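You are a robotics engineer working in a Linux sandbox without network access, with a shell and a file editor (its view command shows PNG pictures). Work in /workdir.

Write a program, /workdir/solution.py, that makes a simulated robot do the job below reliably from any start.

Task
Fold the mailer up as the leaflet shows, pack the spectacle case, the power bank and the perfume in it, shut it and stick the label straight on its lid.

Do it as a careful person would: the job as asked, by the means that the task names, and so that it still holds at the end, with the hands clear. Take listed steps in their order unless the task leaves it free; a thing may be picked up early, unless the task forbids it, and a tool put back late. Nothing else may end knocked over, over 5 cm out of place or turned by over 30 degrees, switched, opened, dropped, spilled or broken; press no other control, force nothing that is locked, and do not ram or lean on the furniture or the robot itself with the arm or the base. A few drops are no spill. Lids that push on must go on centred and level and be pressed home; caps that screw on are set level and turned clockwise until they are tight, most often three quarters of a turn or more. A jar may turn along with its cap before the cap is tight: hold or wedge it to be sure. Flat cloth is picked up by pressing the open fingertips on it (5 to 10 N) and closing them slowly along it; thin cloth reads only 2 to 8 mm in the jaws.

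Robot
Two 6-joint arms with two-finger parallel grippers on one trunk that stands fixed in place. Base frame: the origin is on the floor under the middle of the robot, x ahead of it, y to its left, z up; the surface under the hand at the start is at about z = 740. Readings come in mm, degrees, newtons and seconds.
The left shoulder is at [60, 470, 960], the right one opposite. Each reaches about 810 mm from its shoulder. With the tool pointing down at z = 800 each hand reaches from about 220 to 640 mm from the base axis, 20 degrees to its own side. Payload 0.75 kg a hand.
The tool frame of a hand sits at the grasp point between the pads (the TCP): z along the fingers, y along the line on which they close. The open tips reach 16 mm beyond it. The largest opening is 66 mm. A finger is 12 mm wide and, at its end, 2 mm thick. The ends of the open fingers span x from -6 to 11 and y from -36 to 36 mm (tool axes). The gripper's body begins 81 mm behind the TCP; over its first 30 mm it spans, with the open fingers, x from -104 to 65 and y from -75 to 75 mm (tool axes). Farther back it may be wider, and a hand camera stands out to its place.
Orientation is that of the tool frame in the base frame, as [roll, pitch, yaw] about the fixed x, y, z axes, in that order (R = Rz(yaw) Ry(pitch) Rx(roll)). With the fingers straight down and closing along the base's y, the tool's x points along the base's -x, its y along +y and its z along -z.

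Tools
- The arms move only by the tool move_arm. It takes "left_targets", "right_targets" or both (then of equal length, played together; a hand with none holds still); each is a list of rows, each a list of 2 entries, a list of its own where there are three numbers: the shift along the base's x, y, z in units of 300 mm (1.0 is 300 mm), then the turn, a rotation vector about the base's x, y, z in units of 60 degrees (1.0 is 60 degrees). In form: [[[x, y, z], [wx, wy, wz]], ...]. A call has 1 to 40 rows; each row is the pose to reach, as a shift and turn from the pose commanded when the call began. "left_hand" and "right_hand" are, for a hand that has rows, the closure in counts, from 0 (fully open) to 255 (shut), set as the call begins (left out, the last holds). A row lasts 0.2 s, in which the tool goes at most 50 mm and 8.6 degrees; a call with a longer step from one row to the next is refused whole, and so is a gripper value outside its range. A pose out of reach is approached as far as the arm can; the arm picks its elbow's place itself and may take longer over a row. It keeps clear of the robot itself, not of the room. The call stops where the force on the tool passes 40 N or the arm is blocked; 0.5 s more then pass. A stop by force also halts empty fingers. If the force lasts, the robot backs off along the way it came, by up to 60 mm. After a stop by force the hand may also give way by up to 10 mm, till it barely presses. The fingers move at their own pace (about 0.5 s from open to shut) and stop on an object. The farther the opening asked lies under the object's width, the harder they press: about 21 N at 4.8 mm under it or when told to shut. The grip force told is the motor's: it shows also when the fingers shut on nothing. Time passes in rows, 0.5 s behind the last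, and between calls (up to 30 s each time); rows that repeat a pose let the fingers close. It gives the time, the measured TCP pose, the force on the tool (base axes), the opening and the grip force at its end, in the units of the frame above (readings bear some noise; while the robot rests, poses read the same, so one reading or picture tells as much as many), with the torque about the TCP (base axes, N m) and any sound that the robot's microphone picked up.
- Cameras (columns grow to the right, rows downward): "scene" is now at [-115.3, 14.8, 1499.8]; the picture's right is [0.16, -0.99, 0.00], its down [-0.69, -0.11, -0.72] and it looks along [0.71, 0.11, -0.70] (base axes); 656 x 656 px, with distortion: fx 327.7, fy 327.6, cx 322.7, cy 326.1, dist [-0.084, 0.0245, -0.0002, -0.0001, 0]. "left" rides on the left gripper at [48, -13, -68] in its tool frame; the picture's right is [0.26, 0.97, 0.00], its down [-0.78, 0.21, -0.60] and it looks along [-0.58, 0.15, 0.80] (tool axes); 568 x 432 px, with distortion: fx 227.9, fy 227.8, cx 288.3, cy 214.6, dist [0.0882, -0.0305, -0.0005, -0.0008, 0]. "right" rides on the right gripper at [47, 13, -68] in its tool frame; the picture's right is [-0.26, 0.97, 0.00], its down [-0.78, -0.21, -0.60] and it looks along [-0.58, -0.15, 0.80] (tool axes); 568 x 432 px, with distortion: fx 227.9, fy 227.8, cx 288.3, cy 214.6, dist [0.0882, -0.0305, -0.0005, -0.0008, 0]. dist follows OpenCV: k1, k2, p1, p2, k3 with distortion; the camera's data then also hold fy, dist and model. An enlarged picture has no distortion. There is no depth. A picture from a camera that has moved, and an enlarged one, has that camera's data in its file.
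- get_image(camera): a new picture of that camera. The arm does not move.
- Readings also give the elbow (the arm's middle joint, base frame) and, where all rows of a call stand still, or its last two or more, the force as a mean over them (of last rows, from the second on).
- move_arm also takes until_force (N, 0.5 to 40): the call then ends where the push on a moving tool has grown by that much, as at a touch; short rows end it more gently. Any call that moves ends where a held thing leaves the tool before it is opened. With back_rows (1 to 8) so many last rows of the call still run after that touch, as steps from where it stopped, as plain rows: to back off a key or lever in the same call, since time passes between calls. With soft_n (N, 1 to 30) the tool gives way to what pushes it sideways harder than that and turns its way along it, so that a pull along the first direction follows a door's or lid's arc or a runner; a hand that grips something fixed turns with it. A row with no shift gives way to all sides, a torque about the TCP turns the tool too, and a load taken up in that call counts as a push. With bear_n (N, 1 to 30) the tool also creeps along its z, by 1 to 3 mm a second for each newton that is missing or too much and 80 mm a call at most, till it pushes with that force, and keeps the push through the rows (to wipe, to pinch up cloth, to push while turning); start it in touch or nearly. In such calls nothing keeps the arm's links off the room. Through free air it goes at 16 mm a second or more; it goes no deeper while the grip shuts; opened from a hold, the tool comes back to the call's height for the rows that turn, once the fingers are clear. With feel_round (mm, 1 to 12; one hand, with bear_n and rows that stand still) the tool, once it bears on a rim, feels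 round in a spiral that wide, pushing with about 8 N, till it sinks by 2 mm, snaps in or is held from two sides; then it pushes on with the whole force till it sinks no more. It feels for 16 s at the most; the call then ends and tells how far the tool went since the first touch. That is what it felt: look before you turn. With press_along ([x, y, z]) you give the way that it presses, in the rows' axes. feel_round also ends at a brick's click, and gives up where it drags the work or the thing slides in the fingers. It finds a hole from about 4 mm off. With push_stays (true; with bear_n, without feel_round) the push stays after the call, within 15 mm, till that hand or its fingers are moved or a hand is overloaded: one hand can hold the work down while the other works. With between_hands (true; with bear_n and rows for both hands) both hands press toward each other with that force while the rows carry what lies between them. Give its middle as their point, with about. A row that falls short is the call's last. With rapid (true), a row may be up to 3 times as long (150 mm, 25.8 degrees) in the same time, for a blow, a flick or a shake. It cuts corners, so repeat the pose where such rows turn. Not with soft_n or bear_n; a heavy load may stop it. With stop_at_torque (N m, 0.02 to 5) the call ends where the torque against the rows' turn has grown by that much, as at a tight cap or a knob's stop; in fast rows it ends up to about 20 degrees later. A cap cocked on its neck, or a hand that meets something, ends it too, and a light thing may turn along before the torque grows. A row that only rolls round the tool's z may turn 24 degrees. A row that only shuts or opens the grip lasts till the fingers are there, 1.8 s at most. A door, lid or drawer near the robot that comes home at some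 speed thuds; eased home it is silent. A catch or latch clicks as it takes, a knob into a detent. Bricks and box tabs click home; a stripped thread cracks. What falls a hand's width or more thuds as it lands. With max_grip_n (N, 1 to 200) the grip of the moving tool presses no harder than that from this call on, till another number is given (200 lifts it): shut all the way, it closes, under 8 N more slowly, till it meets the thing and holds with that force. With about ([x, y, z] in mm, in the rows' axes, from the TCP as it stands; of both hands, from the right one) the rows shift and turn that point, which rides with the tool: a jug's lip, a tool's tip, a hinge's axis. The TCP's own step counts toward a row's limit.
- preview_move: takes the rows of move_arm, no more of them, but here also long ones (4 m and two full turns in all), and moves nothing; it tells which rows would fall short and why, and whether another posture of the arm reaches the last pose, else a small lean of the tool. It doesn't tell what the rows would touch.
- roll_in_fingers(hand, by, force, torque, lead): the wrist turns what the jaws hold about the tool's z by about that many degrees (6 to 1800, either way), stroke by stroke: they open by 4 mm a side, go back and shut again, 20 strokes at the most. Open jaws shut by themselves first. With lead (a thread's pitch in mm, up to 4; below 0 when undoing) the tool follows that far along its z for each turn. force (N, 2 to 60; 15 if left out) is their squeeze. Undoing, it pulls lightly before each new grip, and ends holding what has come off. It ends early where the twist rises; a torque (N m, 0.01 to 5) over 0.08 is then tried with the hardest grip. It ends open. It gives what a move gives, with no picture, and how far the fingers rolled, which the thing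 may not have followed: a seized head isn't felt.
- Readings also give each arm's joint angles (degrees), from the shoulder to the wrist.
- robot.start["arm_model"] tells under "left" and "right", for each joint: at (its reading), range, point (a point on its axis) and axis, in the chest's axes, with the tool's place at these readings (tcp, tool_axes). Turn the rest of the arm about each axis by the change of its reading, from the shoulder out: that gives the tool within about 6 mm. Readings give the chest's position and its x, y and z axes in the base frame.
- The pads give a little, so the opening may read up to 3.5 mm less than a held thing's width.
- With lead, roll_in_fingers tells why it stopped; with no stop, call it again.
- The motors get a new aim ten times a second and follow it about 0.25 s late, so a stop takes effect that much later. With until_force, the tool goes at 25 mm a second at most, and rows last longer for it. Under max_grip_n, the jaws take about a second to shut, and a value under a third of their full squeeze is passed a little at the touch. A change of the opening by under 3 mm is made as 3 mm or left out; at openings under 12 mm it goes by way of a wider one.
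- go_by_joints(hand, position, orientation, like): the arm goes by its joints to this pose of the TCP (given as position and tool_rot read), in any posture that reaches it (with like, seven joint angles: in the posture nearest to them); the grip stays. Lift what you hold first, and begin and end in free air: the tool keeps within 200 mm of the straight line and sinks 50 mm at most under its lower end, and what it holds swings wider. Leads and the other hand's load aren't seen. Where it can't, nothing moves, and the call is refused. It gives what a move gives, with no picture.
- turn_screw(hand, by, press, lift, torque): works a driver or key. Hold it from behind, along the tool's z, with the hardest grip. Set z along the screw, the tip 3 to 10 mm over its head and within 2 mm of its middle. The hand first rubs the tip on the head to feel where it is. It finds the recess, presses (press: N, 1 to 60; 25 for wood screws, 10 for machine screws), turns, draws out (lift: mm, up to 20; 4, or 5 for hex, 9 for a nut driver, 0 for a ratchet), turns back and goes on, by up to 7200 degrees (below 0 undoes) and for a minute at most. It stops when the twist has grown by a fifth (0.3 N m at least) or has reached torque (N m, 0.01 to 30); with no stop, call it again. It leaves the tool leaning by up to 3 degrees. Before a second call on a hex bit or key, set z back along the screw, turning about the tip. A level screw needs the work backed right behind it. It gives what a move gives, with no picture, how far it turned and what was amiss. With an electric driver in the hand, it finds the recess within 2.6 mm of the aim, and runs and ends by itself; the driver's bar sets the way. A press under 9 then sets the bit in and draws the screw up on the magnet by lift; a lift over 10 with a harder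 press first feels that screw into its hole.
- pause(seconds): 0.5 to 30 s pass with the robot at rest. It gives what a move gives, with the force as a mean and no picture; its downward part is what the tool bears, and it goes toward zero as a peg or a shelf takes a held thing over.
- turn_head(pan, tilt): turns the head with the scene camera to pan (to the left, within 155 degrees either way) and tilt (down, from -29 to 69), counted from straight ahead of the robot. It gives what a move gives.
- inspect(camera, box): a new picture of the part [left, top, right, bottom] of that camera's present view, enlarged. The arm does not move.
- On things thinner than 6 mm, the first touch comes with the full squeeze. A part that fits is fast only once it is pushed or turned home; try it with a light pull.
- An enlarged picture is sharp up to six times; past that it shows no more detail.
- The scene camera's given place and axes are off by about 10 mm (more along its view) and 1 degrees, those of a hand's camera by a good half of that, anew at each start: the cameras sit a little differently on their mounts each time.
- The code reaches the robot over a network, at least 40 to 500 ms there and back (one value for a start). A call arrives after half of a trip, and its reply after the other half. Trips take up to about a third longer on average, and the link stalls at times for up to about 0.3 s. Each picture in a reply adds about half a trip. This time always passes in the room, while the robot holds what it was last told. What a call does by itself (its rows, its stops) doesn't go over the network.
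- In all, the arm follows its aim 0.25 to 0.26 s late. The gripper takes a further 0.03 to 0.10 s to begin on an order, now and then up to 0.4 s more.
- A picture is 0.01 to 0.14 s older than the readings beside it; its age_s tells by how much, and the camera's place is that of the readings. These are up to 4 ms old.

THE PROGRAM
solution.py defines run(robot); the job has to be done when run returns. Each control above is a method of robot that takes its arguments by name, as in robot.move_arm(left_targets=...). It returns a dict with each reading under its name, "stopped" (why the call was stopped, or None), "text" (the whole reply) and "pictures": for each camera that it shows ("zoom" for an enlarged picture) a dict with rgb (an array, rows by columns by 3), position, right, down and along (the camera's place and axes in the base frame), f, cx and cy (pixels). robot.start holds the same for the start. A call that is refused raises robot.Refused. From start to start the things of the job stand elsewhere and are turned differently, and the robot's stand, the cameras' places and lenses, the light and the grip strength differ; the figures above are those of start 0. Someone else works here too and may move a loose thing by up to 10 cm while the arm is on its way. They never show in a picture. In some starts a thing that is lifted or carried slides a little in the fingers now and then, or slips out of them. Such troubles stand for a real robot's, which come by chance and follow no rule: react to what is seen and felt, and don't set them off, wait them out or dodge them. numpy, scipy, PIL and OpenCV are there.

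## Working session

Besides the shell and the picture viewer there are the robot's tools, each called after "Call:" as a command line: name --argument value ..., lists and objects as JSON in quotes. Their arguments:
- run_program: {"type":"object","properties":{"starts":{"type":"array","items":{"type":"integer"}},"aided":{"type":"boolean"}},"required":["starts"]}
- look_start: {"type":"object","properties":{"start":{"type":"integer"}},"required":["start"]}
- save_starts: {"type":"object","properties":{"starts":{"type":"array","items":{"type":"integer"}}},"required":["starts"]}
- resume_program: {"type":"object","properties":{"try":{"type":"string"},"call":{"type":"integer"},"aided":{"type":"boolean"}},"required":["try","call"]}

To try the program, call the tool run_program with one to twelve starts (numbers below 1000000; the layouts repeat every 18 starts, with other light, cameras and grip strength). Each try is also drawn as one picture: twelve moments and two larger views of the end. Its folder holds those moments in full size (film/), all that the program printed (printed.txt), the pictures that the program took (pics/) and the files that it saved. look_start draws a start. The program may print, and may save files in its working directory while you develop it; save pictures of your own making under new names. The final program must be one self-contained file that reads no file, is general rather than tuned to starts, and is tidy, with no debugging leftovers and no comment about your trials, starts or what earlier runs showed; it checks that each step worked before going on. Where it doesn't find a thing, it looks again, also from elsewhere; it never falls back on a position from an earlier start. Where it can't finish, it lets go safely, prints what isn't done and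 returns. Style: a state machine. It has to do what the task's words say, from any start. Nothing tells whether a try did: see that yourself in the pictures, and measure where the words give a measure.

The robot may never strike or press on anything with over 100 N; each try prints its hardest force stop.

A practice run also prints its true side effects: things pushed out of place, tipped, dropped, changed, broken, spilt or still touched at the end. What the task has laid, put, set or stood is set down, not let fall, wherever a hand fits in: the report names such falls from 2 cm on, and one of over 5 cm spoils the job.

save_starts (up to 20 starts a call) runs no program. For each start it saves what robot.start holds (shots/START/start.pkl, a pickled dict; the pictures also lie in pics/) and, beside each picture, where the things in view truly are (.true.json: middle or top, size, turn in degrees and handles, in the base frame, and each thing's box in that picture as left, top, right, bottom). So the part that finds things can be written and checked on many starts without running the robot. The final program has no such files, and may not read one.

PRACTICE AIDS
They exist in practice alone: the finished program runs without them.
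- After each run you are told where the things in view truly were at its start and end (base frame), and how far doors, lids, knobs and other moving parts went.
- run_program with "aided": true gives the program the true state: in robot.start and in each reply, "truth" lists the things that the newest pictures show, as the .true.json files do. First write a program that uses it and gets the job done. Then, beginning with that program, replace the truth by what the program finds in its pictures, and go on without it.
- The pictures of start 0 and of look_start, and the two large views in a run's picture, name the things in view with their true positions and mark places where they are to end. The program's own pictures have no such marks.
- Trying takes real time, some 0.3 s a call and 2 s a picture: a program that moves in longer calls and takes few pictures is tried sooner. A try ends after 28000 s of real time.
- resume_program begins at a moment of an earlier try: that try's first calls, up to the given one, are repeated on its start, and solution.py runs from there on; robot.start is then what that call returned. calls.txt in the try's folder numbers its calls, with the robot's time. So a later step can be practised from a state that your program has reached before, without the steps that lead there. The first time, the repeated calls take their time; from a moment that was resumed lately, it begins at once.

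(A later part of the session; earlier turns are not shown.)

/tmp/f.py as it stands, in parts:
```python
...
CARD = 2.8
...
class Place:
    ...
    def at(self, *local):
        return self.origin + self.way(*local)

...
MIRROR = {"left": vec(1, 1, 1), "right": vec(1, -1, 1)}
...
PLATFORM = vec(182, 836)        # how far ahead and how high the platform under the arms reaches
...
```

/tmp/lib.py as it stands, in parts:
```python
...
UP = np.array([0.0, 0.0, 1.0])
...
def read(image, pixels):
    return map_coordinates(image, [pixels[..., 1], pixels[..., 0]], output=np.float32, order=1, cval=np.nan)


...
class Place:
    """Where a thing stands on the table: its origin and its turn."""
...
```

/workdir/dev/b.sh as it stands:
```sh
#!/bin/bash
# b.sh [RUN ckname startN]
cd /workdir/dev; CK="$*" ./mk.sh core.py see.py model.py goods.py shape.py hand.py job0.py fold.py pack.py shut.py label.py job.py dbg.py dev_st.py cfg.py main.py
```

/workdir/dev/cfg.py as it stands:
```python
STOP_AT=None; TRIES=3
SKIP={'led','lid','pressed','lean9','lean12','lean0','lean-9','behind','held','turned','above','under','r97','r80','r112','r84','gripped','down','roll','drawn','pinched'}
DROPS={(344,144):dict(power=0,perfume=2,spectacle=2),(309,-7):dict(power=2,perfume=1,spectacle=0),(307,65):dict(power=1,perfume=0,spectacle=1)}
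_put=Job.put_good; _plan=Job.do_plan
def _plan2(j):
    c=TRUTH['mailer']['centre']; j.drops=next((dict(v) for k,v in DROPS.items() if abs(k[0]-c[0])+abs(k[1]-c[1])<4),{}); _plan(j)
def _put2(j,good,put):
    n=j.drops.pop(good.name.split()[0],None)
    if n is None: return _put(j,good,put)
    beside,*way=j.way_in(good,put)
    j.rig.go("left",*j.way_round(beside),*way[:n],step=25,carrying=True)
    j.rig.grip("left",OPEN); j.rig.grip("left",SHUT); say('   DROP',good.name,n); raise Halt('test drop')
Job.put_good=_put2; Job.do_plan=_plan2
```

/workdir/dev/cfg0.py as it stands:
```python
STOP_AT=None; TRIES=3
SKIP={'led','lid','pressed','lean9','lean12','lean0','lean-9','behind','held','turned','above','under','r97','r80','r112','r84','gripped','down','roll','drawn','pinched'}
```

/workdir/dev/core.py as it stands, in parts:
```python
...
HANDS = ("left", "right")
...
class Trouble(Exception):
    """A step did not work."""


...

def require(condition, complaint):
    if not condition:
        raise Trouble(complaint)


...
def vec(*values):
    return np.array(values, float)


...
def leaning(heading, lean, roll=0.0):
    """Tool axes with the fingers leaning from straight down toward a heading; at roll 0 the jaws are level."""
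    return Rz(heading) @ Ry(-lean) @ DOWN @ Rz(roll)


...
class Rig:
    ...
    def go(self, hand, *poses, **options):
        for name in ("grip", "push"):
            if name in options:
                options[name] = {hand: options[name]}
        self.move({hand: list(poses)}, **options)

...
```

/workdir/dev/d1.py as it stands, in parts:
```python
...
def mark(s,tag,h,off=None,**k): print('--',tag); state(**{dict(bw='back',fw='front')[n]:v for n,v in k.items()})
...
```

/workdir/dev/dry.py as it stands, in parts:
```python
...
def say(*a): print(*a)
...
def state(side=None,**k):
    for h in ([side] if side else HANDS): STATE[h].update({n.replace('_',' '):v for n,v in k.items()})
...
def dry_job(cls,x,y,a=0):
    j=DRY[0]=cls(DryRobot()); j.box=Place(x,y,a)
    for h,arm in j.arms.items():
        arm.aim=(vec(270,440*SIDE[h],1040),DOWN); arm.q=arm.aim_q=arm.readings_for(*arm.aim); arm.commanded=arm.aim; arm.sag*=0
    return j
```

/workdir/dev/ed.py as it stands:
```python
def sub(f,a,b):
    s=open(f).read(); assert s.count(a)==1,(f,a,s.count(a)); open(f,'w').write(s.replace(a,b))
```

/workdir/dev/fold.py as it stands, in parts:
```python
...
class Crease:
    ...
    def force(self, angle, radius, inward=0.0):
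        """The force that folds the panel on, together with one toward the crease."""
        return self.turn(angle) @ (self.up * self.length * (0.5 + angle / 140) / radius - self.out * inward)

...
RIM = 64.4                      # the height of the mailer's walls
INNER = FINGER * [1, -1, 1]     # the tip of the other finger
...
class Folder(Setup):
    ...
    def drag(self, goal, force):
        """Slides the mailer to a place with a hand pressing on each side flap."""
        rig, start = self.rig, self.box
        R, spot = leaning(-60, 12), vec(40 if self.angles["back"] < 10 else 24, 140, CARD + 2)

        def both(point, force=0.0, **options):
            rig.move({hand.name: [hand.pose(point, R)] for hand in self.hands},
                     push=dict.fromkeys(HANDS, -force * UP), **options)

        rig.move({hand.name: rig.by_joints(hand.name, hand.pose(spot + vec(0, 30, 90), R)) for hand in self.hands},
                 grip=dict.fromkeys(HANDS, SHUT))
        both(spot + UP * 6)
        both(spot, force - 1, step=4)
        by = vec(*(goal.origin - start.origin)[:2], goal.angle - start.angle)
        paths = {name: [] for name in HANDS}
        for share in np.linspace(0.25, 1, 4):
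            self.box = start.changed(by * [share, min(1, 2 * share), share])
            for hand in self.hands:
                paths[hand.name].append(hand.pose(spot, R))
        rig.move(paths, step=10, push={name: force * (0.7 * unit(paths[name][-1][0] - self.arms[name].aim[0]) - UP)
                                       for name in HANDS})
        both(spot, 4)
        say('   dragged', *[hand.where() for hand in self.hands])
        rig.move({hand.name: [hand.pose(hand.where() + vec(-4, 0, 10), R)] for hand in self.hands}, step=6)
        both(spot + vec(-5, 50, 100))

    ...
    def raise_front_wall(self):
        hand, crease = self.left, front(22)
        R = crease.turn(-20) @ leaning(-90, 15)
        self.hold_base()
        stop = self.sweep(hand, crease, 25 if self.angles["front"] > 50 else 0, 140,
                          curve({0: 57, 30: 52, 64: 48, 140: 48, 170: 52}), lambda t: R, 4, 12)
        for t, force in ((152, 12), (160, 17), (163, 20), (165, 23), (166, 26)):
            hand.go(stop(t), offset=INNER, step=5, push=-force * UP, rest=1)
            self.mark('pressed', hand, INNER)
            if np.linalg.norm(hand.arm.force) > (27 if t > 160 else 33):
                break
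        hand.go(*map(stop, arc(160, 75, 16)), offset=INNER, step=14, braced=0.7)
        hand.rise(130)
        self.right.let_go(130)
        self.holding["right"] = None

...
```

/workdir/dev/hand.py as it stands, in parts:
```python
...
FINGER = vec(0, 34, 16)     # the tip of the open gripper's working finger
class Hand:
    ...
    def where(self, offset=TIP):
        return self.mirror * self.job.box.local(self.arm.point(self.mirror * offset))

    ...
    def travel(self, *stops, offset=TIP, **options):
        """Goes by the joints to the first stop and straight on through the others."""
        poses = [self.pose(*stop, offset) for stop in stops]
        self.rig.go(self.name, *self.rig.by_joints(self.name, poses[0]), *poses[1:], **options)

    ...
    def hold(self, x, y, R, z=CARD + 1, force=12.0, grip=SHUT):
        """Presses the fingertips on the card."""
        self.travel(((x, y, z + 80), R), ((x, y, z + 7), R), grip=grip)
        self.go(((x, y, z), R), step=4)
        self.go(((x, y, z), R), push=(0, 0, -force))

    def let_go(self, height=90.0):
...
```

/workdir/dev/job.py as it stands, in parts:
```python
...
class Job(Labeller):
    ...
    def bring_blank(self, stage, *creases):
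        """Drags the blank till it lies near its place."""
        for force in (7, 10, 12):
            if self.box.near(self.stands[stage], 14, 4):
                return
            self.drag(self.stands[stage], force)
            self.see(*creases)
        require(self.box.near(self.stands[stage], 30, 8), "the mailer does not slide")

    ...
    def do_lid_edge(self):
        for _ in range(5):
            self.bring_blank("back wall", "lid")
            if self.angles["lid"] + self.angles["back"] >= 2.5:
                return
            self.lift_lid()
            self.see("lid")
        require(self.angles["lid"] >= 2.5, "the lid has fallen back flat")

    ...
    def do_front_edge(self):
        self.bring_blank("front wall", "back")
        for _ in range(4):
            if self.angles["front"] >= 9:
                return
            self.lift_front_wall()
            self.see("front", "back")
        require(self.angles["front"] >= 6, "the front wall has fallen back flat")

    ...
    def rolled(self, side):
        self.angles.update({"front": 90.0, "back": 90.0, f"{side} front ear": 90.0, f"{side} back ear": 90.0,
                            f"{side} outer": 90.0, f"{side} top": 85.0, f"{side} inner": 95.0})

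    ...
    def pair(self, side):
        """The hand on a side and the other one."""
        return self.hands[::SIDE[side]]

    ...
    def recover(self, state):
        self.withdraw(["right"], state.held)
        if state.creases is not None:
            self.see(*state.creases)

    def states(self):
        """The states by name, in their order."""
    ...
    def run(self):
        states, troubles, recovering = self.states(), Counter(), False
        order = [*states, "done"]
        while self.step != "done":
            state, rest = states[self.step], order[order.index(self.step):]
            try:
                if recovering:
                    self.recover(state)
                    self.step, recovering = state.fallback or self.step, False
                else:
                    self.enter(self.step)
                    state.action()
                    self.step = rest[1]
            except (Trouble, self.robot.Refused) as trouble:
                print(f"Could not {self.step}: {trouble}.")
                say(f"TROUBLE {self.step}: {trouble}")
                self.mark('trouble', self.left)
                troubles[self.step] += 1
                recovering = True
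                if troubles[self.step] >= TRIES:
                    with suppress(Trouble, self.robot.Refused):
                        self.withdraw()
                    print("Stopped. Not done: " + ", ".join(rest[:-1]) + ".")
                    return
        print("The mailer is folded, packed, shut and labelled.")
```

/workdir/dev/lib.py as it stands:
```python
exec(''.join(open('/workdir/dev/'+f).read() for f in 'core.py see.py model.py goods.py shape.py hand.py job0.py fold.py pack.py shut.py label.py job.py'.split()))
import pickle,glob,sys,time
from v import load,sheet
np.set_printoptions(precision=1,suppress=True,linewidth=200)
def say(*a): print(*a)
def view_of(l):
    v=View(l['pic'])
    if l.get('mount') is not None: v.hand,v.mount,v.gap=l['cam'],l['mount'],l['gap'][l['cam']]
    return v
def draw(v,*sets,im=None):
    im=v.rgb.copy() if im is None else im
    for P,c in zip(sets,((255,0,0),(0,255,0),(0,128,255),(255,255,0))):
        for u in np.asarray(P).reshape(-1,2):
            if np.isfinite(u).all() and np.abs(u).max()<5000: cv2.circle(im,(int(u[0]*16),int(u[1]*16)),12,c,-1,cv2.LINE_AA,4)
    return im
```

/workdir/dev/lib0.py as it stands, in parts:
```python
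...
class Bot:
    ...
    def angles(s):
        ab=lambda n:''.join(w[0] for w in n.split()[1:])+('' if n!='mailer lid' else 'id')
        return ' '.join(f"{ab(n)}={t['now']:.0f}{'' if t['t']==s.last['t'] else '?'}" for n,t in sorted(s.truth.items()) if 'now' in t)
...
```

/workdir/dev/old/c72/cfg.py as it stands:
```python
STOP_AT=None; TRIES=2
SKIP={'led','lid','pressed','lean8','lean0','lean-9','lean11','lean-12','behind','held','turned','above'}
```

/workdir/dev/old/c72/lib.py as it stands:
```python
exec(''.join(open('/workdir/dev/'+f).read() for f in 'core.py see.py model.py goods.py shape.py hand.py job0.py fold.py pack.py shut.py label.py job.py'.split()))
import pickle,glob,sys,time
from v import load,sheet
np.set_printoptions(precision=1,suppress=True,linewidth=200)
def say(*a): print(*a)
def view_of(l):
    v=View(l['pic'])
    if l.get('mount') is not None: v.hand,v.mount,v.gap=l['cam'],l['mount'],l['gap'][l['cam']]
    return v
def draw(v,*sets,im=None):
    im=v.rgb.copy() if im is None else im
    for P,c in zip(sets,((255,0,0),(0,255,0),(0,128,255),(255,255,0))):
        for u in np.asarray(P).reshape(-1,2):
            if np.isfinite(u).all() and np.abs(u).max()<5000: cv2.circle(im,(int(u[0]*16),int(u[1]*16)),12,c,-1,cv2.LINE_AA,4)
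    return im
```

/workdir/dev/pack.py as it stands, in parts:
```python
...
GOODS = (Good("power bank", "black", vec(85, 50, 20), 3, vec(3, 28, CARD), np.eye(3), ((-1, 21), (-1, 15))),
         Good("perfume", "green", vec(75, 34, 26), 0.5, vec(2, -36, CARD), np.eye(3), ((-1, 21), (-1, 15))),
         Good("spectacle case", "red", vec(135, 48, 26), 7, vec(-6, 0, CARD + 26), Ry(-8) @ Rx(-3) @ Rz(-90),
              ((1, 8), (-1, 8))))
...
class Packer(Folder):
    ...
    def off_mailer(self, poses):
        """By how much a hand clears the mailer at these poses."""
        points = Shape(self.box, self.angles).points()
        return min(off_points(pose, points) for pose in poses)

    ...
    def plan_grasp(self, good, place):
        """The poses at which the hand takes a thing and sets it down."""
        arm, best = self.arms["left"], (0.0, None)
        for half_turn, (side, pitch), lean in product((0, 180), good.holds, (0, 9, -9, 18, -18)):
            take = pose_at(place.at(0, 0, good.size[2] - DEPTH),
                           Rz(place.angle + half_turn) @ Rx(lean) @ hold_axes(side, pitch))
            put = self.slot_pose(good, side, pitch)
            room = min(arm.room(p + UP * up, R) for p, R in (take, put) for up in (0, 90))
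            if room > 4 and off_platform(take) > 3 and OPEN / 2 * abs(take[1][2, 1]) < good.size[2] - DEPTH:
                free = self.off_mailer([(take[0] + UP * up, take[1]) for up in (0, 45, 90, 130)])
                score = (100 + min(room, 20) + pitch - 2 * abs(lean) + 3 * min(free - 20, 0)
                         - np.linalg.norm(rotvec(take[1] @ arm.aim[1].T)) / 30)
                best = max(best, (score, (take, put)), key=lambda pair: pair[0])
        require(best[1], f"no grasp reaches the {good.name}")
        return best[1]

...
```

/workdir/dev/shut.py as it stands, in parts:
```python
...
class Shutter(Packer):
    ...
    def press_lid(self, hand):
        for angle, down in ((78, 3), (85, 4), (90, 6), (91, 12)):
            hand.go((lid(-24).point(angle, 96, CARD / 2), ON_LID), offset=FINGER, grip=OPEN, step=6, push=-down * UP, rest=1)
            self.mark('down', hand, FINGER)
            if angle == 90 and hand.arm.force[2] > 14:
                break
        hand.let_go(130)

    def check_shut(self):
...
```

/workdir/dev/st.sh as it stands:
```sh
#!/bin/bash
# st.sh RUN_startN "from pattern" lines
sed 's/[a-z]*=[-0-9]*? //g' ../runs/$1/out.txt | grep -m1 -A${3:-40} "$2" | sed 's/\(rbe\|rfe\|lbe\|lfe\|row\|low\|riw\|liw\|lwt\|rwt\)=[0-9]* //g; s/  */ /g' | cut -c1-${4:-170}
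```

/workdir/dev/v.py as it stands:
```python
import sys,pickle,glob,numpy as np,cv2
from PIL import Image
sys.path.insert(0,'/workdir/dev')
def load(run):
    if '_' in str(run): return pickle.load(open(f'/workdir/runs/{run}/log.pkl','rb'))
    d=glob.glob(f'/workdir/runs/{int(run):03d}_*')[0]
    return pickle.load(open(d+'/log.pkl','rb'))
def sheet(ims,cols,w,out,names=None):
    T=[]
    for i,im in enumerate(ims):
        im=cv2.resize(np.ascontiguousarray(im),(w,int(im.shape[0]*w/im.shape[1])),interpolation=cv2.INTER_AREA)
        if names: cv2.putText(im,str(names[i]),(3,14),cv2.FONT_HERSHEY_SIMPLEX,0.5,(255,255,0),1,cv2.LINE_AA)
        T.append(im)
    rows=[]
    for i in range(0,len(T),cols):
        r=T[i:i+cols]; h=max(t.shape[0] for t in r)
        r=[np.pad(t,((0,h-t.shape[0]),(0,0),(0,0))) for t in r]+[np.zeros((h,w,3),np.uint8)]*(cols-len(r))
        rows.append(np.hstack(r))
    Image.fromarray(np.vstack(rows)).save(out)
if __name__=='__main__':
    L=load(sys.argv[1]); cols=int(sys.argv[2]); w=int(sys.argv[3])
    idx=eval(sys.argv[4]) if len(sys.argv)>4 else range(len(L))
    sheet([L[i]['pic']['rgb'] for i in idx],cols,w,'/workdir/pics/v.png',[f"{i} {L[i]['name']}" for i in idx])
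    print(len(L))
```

```bash
cd /workdir/dev && cp cfg0.py cfg.py && for f in core hand fold pack shut job; do cp $f.py old/${f}_106.py; done; python3 - <<'EOF'
from ed import sub
sub('core.py','''    """A step did not work."""
''','''    """A step did not work. It may name the state in which to go on."""

    def __init__(self, complaint, fallback=None):
        super().__init__(complaint)
        self.fallback = fallback
''')
sub('core.py','''def require(condition, complaint):
    if not condition:
        raise Trouble(complaint)''','''def require(condition, complaint, fallback=None):
    if not condition:
        raise Trouble(complaint, fallback)''')
sub('fold.py','''        """Slides the mailer to a place with a hand pressing on each side flap."""
        rig, start = self.rig, self.box
        R, spot = leaning(-60, 12), vec(40 if self.angles["back"] < 10 else 24, 140, CARD + 2)
''','''        """Slides the mailer toward a place with a hand pressing on each side flap. Once the back wall is up, the stroke
        is kept short, lest a hand that slips run into it."""
        rig, start, flat = self.rig, self.box, self.angles["back"] < 5
        R, spot = leaning(-60, 12), vec(40 if flat else 24, 140, CARD + 2)
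''')
sub('fold.py','''        by = vec(*(goal.origin - start.origin)[:2], goal.angle - start.angle)
        paths = {name: [] for name in HANDS}
''','''        stroke = max(np.linalg.norm(goal.at(mirror * spot) - start.at(mirror * spot)) for mirror in MIRROR.values())
        by = vec(*(goal.origin - start.origin)[:2], goal.angle - start.angle) * (1 if flat else min(1, 95 / stroke))
        paths = {name: [] for name in HANDS}
''')
sub('job.py','for force in (7, 10, 12):','for force in (10, 10, 12, 12):')
sub('job.py','''        self.bring_blank("front wall", "back")
''','''        self.bring_blank("front wall", "back")
        require(self.angles["back"] > 30, "the back wall has sunk", "lift the lid")
''')
sub('job.py','''            self.bring_blank("back wall", "lid")
''','''            self.bring_blank("back wall", "lid")
''')
sub('job.py','''        states, troubles, recovering = self.states(), Counter(), False
''','''        states, troubles, after_recovery = self.states(), Counter(), None
''')
sub('job.py','''                if recovering:
                    self.recover(state)
                    self.step, recovering = state.fallback or self.step, False
''','''                if after_recovery:
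                    self.recover(state)
                    self.step, after_recovery = after_recovery, None
''')
sub('job.py','''                recovering = True
''','''                after_recovery = getattr(trouble, "fallback", None) or state.fallback or self.step
''')
sub('hand.py','''        """Presses the fingertips on the card."""
        self.travel(((x, y, z + 80), R), ((x, y, z + 7), R), grip=grip)
        self.go(((x, y, z), R), step=4)
        self.go(((x, y, z), R), push=(0, 0, -force))
''','''        """Presses the fingertips on the card, and eases off where it lies higher than was thought."""
        self.travel(((x, y, z + 80), R), ((x, y, z + 7), R), grip=grip)
        self.go(((x, y, z), R), step=4)
        self.go(((x, y, z), R), push=(0, 0, -force))
        say('   hold', self.name, force, self.where(), self.arm.force)
        if self.arm.force[2] > force + 6 and self.where()[2] > z + 1:
            self.go(((x, y, self.where()[2] - 1), R), push=(0, 0, -force))
            say('   eased', self.where(), self.arm.force)
''')
sub('fold.py','''            self.mark('pressed', hand, INNER)
''','''            self.mark('pressed', hand, INNER)
            say('     right', self.right.arm.force)
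''')
sub('shut.py','''            if angle == 90 and hand.arm.force[2] > 14:
                break
''','''            if angle == 90 and hand.arm.force[2] > 14:
                break
        require(hand.where(FINGER)[2] < RIM + 9, "the lid does not go down")
''')
EOF
grep -n "MIRROR =" *.py | head -2; cat dry.py | head -90; ls ../shots | head -3; python3 - <<'EOF'
import json,glob
f=sorted(glob.glob('/workdir/shots/0/**/*.true.json',recursive=True))[0]; d=json.load(open(f)); print(type(d), str(d)[:700])
EOF
```

```text
model.py:21:MIRROR = {"left": vec(1, 1, 1), "right": vec(1, -1, 1)}
model_v1.py:20:MIRROR = {"left": vec(1, 1, 1), "right": vec(1, -1, 1)}
def folded(panel, angles, points):
    """Where flat points (x, y, z) of a panel of the left half lie with the creases at these angles."""
    points = np.asarray(points, float)
    while panel != "base":
        parent, (x, y), distance, _ = PANELS[panel]
        crease = vec(x * distance, y * distance, CARD / 2)
        points = crease + (points - crease) @ rot(vec(y, -x, 0) * angles.get(panel, 0.0)).T
        panel = parent
    return points

# dry-run checker: exec after the solution's code
import sys
np.set_printoptions(precision=0,suppress=True,linewidth=200)
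def say(*a): print(*a)
def hand_boxes(g):
    B=[]
    for s in (1,-1):
        for z0 in (16,10,2,-8,-20,-34,-50):
            z1={16:10,10:2,2:-8,-8:-20,-20:-34,-34:-50,-50:-70}[z0]; d=min(66,16-(z0+z1)/2)
            y=sorted([s*(g/2+d*0.12),s*(g/2+2+d*0.39)]); B.append(('finger' if z0<10 else 'tip',(-5-d*0.39,y[0],z1),(5+d*0.39,y[1],z0)))
    return B+[('rail',(-35,-78,-105),(35,78,-70)),('block',(-104,-25,-135),(-35,25,-85)),('cam',(35,-25,-85),(65,25,-60)),('wrist',(-38,-38,-215),(38,38,-105))]
def cloud(pose,g,skip=('tip',)):
    P=[]
    for n,lo,hi in hand_boxes(g):
        if n in skip: continue
        k=2 if n=='finger' else 4
        P.append(np.stack(np.meshgrid(*[np.linspace(a,b,k) for a,b in zip(lo,hi)]),-1).reshape(-1,3))
    return pose[0]+np.vstack(P)@pose[1].T
def dist(P,pose,g,skip=()):
    L=(P-pose[0])@pose[1]; best=(1e9,'')
    for n,lo,hi in hand_boxes(g):
        if n in skip: continue
        d=np.maximum(np.array(lo)-L,L-np.array(hi)); d=np.linalg.norm(np.maximum(d,0),axis=1)+np.minimum(d.max(1),0)
        if d.min()<best[0]: best=(d.min(),n)
    return best
def panel_points(name):
    poly=np.array(PANELS[name][3],np.float32); lo,hi=poly.min(0),poly.max(0)
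    G=np.stack(np.meshgrid(*[np.linspace(a,b,int((b-a)/6)+2) for a,b in zip(lo,hi)]),-1).reshape(-1,2)
    G=np.array([p for p in G if cv2.pointPolygonTest(poly,(float(p[0]),float(p[1])),True)>=-0.1]+list(poly))
    return np.c_[G,np.full(len(G),1.4)]
PP={n:panel_points(n) for n in PANELS}
STATE={'left':{},'right':{}}; DRY=[None]; FRAMES=[]
def state(side=None,**k):
    for h in ([side] if side else HANDS): STATE[h].update({n.replace('_',' '):v for n,v in k.items()})
class DryRobot:
    start=None
    def move_arm(s,**k): s.rows+=len(k.get('left_targets') or k.get('right_targets')); s.calls+=1; return dict(stopped=None,text='')
    def pause(s,**k): return dict(stopped=None,text='')
    rows=0; calls=0
def dry_take(rig,reply):
    return reply
Rig.take=dry_take
_move=Rig.move; _rows=Rig.rows_for
def dry_rows(rig,paths,*a):
    rows=_rows(rig,paths,*a); rig.last_rows=rows; return rows
Rig.rows_for=dry_rows
def dry_move(rig,paths,**k):
    _move(rig,paths,**k); j=DRY[0]; rows=rig.last_rows
    for h in HANDS: rig.arms[h].q=rig.arms[h].aim_q; rig.arms[h].gap=rig.arms[h].opening; rig.arms[h].force=np.zeros(3)
    f=sys._getframe(1)
    while f.f_code.co_name in('go','shift','grip','both','travel','rise','settle'): f=f.f_back
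    for h in paths:
        g=rig.arms[h].opening; Q=np.array([r[h].q for r in rows]); o=OTHER[h]; out={}
        def rec(n,v,w=''):
            if v<out.get(n,(1e9,))[0]: out[n]=(v,w)
        for r in rows[::2]+rows[-1:]:
            P=cloud(r[h].aim,g); Bd=cloud(r[h].aim,g,('tip','finger'))
            rec('table',Bd[:,2].min()-740); rec('platform',np.maximum(P[:,0]-185,P[:,2]-836).min())
            rec('other',dist(P,r[o].aim if o in r else rig.arms[o].aim,rig.arms[o].opening)[0])
            for zz in (770,820):
                B=j.box.local(P[P[:,2]<zz]); key=(getattr(j,'state',''),h,zz)
                if len(B) and 'carry' not in f.f_code.co_name and 'drag' not in f.f_code.co_name: k=np.abs(B[:,1]).argmax(); FOOT[key]=max(FOOT.get(key,(0,0)),(round(abs(B[k,1])),round(B[k,0])))
            rec('far',640-P[:,0].max())
            rec('feeder',np.maximum(P[:,1]+215,P[:,2]-820).min())
            rec('items',np.maximum(250-P[:,1],P[:,2]-768).min())
            for side in HANDS:
                for n in PANELS:
                    if n in('base','top'): continue
                    W=j.box.at(folded(n,STATE[side],PP[n])*MIRROR[side])
                    if W[:,2].max()<746 or np.linalg.norm(W-r[h].aim[0],axis=1).min()>200: continue
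                    d,w=dist(W,r[h].aim,g,('tip',)); rec(side[0]+'.'+n,d+(6 if w=='finger' else 0),w)
        warn=' '.join(f"{n}{'/'+w if w else ''}={v-(6 if w=='finger' else 0):.0f}" for n,(v,w) in out.items() if v<(20 if n=='other' else FINGER_OK if w=='finger' else 5))
        room=min((Q-JOINT_RANGE[:,0]).min(),(JOINT_RANGE[:,1]-Q).min())
        if room<12: warn+=f' ROOM={room:.0f}'
        if np.abs(Q[:,4]).min()<13: warn+=f' Q5={np.abs(Q[:,4]).min():.0f}'
        if Q[-1,4]<0: warn+=' FLIPPED'
        if Q[:,2].min()<28: warn+=f' STRETCH={Q[:,2].min():.0f}'
        key=(h,tuple(re.sub(r'=.*','',w) for w in warn.split())); same=LAST.get(h)==key; LAST[h]=key
        if (warn and not same) or (VERBOSE and h==list(paths)[0]): print(f"{f.f_code.co_name}:{f.f_lineno} {h[0]} n={len(rows)}",j.box.local(rig.arms[h].point()),Q[-1],warn)
Rig.move=dry_move
0
1
10
<class 'dict'> {'time_s': 0.0, 'things': [{'name': 'mailer', 'centre': [344.0, 144.0, 741.0], 'size': [196.0, 118.0, 3.0], 'yaw': -85.0, 'tilt': 0, 'foot_top_z': [740.0, 743.0], 'box': [-5, -10, 154, 82]}, {'name': 'spectacle case', 'centre': [397.0, 483.0, 753.0], 'size': [135.0, 48.0, 26.0], 'yaw': -3.0, 'tilt': 0, 'foot_top_z': [740.0, 766.0], 'box': [295, 51, 350, 158]}, {'name': 'mailer inside', 'top': [348.0, 144.0, 743.0], 'size': [152.0, 91.0], 'yaw': -85.0}, {'name': 'power bank', 'centre': [583.0, 444.0, 750.0], 'size': [85.0, 50.0, 20.0], 'yaw': -13.0, 'tilt': 0, 'foot_top_z': [740.0, 760.0], 'box': [260, 189, 298, 234]}, {'name': 'perfume', 'centre': [444.0, 587.0, 753.0], 'size': [75.0, 34.0, 
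```

```bash
cd /workdir/dev && tail -22 dry.py; cat > t57.py <<'EOF'
exec(open('lib.py').read()); exec(open('dry.py').read())
import json,glob
VERBOSE=False
j=dry_job(Job,364,55,0)
for s in HANDS: j.rolled(s)
j.angles['lid']=-3
rng=np.random.default_rng(0); bad=n=0
for st in range(18):
    T={}
    for f in glob.glob(f'/workdir/shots/{st}/**/*.true.json',recursive=True):
        for t in json.load(open(f))['things']: T[t['name']]=t
    for g in GOODS:
        if g.name not in T: continue
        t=T[g.name]
        for a in range(0,360,45):
            for d in (60,95):
                x,y=np.array(t['centre'][:2])+d*np.array([np.cos(np.radians(a)),np.sin(np.radians(a))])
                n+=1
                if 250<x<560 and 300<y<560: continue
                pl=Place(max(x,290) if x<PLATFORM[0]+64 else x,y,t['yaw'])
                try:
                    take,put=j.plan_grasp(g,pl); free=j.off_mailer([(take[0]+UP*u,take[1]) for u in (0,45,90,130)])
                    if free<6: bad+=1; print(st,g.name,d,round(x),round(y),t['yaw'],'free',round(free))
                except Trouble as e: bad+=1; print(st,g.name,d,round(x),round(y),t['yaw'],e)
print(bad,n)
EOF
time python3 t57.py
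```

```text
            rec('items',np.maximum(250-P[:,1],P[:,2]-768).min())
            for side in HANDS:
                for n in PANELS:
                    if n in('base','top'): continue
                    W=j.box.at(folded(n,STATE[side],PP[n])*MIRROR[side])
                    if W[:,2].max()<746 or np.linalg.norm(W-r[h].aim[0],axis=1).min()>200: continue
                    d,w=dist(W,r[h].aim,g,('tip',)); rec(side[0]+'.'+n,d+(6 if w=='finger' else 0),w)
        warn=' '.join(f"{n}{'/'+w if w else ''}={v-(6 if w=='finger' else 0):.0f}" for n,(v,w) in out.items() if v<(20 if n=='other' else FINGER_OK if w=='finger' else 5))
        room=min((Q-JOINT_RANGE[:,0]).min(),(JOINT_RANGE[:,1]-Q).min())
        if room<12: warn+=f' ROOM={room:.0f}'
        if np.abs(Q[:,4]).min()<13: warn+=f' Q5={np.abs(Q[:,4]).min():.0f}'
        if Q[-1,4]<0: warn+=' FLIPPED'
        if Q[:,2].min()<28: warn+=f' STRETCH={Q[:,2].min():.0f}'
        key=(h,tuple(re.sub(r'=.*','',w) for w in warn.split())); same=LAST.get(h)==key; LAST[h]=key
        if (warn and not same) or (VERBOSE and h==list(paths)[0]): print(f"{f.f_code.co_name}:{f.f_lineno} {h[0]} n={len(rows)}",j.box.local(rig.arms[h].point()),Q[-1],warn)
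Rig.move=dry_move
FOOT={}; VERBOSE=False; LAST={}; FINGER_OK=0
def dry_job(cls,x,y,a=0):
    j=DRY[0]=cls(DryRobot()); j.box=Place(x,y,a)
    for h,arm in j.arms.items():
        arm.aim=(vec(270,440*SIDE[h],1040),DOWN); arm.q=arm.aim_q=arm.readings_for(*arm.aim); arm.commanded=arm.aim; arm.sag*=0
    return j
7 power bank 95 546 184 -176.0 free -17
8 power bank 95 455 226 -154.0 free 4
8 perfume 60 411 232 -17.0 free 5
8 perfume 95 411 197 -17.0 free -10
8 perfume 60 453 250 -17.0 free 3
12 perfume 95 411 250 19.0 free -2
13 power bank 60 431 245 -10.0 free 0
14 power bank 95 389 219 -65.0 free 5
15 power bank 95 483 209 -77.0 free -2
9 864
real	0m12.699s
user	0m12.592s
sys	0m0.104s
```

```bash
cd /workdir/dev && python3 - <<'EOF'
from ed import sub
sub('pack.py','''                best = max(best, (score, (take, put)), key=lambda pair: pair[0])
''','''                if free > -8 and score > best[0]:
                    best = score, (take, put)
''')
EOF
cp cfg0.py cfg.py; echo 'FROM="lift the front wall"' >> cfg.py; ./b.sh 106_start132:6
```

```text
resume 106_start132 call 151
```

Call:
resume_program --try "106_start132" --call 151 --aided true

```text
start 132: the program ran to its end; ended at 1147 s after 587 calls; force stops 0; side effects: none; picture: runs/107_start132/film.png
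truly, at the start (base frame, mm): mailer middle [369.0, 126.0, 741.0], turned -71.0 degrees; spectacle case middle [462.0, 477.0, 753.0], turned -73.0 degrees; mailer inside top [373.0, 127.0, 743.0], turned -71.0 degrees; power bank middle [581.0, 508.0, 750.0], turned 36.0 degrees; perfume middle [414.0, 356.0, 753.0], turned 7.0 degrees; label middle [566.0, -286.0, 815.0], turned -59.0 degrees; mailer right front ear middle [324.0, -17.0, 741.0], turned to -0.0 degrees (shut 90.0, open 0.0); mailer left inner wall middle [306.0, 315.0, 741.0], turned to 0.0 degrees (shut 90.0, open 0.0); mailer front wall middle [284.0, 97.0, 741.0], turned to 0.0 degrees (shut 90.0, open 0.0); mailer left wall top middle [317.0, 282.0, 741.0], turned to 0.0 degrees (shut 90.0, open 0.0); mailer right outer wall middle [411.0, 3.0, 741.0], turned to -0.0 degrees (shut 90.0, open 0.0); mailer right wall top middle [422.0, -30.0, 741.0], turned to 0.0 degrees (shut 90.0, open 0.0); mailer left back ear middle [415.0, 270.0, 741.0], turned to 0.0 degrees (shut 90.0, open 0.0); mailer left outer wall middle [328.0, 249.0, 741.0], turned to -0.0 degrees (shut 90.0, open 0.0); mailer right inner wall middle [433.0, -62.0, 741.0], turned to 0.0 degrees (shut 90.0, open 0.0); mailer left lid wing middle [505.0, 288.0, 741.0], turned to 0.0 degrees (shut 90.0, open 0.0)
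truly, at the end (base frame, mm): mailer middle [369.0, 55.0, 741.0], turned -91.0 degrees; label middle [368.0, 38.0, 804.0], turned -91.0 degrees; mailer left wall top middle [371.0, 150.0, 805.0], turned to 82.3 degrees (shut 90.0, open 0.0); mailer left outer wall middle [371.0, 153.0, 773.0], turned to 89.6 degrees (shut 90.0, open 0.0); mailer left inner wall middle [371.0, 146.0, 774.0], turned to 97.0 degrees (shut 90.0, open 0.0); mailer left lid wing middle [372.0, 141.0, 779.0], turned to 91.9 degrees (shut 90.0, open 0.0)
truly, parts that move: mailer right front ear turns from 90 (shut) to 0 (open) degrees: -0 at the start, -78.9 to 160.1 on the way, 89.5 at the end; mailer left inner wall turns from 90 (shut) to 0 (open) degrees: 0 at the start, 0 to 109.2 on the way, 97 at the end; mailer front wall turns from 90 (shut) to 0 (open) degrees: 0 at the start, 0 to 161.7 on the way, 89.4 at the end; mailer left wall top turns from 90 (shut) to 0 (open) degrees: 0 at the start, 0 to 99.2 on the way, 82.3 at the end; mailer right outer wall turns from 90 (shut) to 0 (open) degrees: -0 at the start, -5.5 to 90.4 on the way, 89.6 at the end; mailer right wall top turns from 90 (shut) to 0 (open) degrees: 0 at the start, -0.8 to 98.9 on the way, 80 at the end; mailer left back ear turns from 90 (shut) to 0 (open) degrees: 0 at the start, -0.3 to 157 on the way, 89.5 at the end; mailer left outer wall turns from 90 (shut) to 0 (open) degrees: -0 at the start, -0 to 90.5 on the way, 89.6 at the end
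Could not lift the front wall: the back wall has sunk.
The mailer is folded, packed, shut and labelled.
```

```bash
cd /workdir/dev; ./st.sh 107_start132 "lift the front" 50 170 | sed '/fold the right front ear/q' | grep -v "checkpoint\|pry\|level\|under"; grep -E "^ +(hold|eased)" ../runs/107_start132/out.txt | tail -5; cp cfg0.py cfg.py; ./b.sh
```

```text
## 6 lift the front wall 218.4 bw=12 fw=10 lid=5
TROUBLE lift the front wall: the back wall has sunk
 trouble 0 l [-95.1 -24.9 33.7] F [ 3. -6.3 -1.8] g 65.9 bw=12 fw=10 lid=5 [411. 13. -2.] t 0
 see 1 [408.9 15.1 -2.1] [-1.1 3.1 -0. ] 0.005 front=9/10? back=13/12? tilt 0
## 7 lift the lid 239.1 lid=5?
 dragged [ 22.9 140.3 5.6] [ 24.1 138.6 7.1]
 see 2 [351.1 5.7 9.8] [-0.9 2.7 -0.2] 0.005 lid=4/5? tilt 0
 dragged [ 24.2 141.3 4.7] [ 23.9 139.8 5.3]
 see 3 [319. 1. 18.] [-1. 3. -0.] 0.004 lid=4/5? tilt 0
## 8 raise the back wall 262.5 lid=5?
 hold right 16 [-30. -6. 3.3] [ 3.8 6. 17.4]
 swept 4 l [ 25.1 101.8 93.6] F [5.8 0.4 3.8] g 65.9 bw=98 fw=10 llw=27 lid=18 [319. -2. 18.] t 0
 see 5 [318.4 -0.3 18.1] [-0.6 1.7 0.1] 0.011 back=34/44? tilt 0
## 9 lift the front wall 307.7 llw=11 lid=7?
 dragged [ 25.4 140.9 4.7] [ 31.1 145.8 4.9]
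 see 6 [379.7 6. 7.6] [-1.3 3. 0.1] 0.005 back=36/44? tilt 0
 dragged [ 25. 139.7 4.8] [ 32. 143.8 5.5]
 see 7 [417.2 8.2 0.4] [-1.8 3.2 -0.1] 0.005 back=37/44? tilt 0
 hold right 20 [40.3 47.6 4.6] [ 4.5 3.3 24.6]
 pried 8 l [-95.3 -24.1 35.7] F [-10.2 3.6 1.7] g 65.9 bw=39 fw=52 lid=6 [420. 6. 0.] t 0
 see 9 [417.6 9.4 0.2] [-2.4 3.4 0.2] 0.003 front=23/23 back=37/39 tilt 0
## 10 raise the front wall 363.6 bw=39 fw=23 lid=6
 swept 10 l [-24.5 24.7 33. ] F [-9. 6. 7.1] g 65.9 bw=39 fw=137 lfe=-4 rfe=-4 [422. 7. -1.] t 0
 pressed l [-19.5 24.5 26.5] F [-7.8 9.1 19.5] g 65.9
 right [ 0.7 -0.7 20. ]
 pressed l [-15.5 24.5 18.2] F [-2.8 2.8 19. ] g 65.3
 right [ 0.4 -2.1 20.3]
 pressed l [-14.8 24.7 17.1] F [-4.6 5.3 25.3] g 65.3
 right [ 0.1 -0.9 19. ]
 pressed l [-14.4 24.5 16.5] F [-6.2 6.9 31.6] g 65.6
 right [ 1.8 -0.6 18.7]
 see 11 [419.5 10.3 -0.9] [-2.5 3.3 -0.1] 0.002 back=37/39? left front ear=-43/-41 right front ear=-39/-41 front=92/92? tilt 0
## 11 fold the right front ear 395.7 lfe=-41 rfe=-41
   hold right 8 [-8.1 22.7 55.1] [-1.1 -3.7 13. ]
   hold left 8 [-11.7  23.   51.3] [ 1.4 -0.2  8.1]
   hold right 9 [-4.7 97.3 64.6] [ 1.7 -0.6 13.1]
   hold left 8 [-3.4 20.3 63.7] [-3.7  2.5 13.5]
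   hold left 8 [-1.2 -8.3 64.1] [-0.4  1.3 13.5]
```

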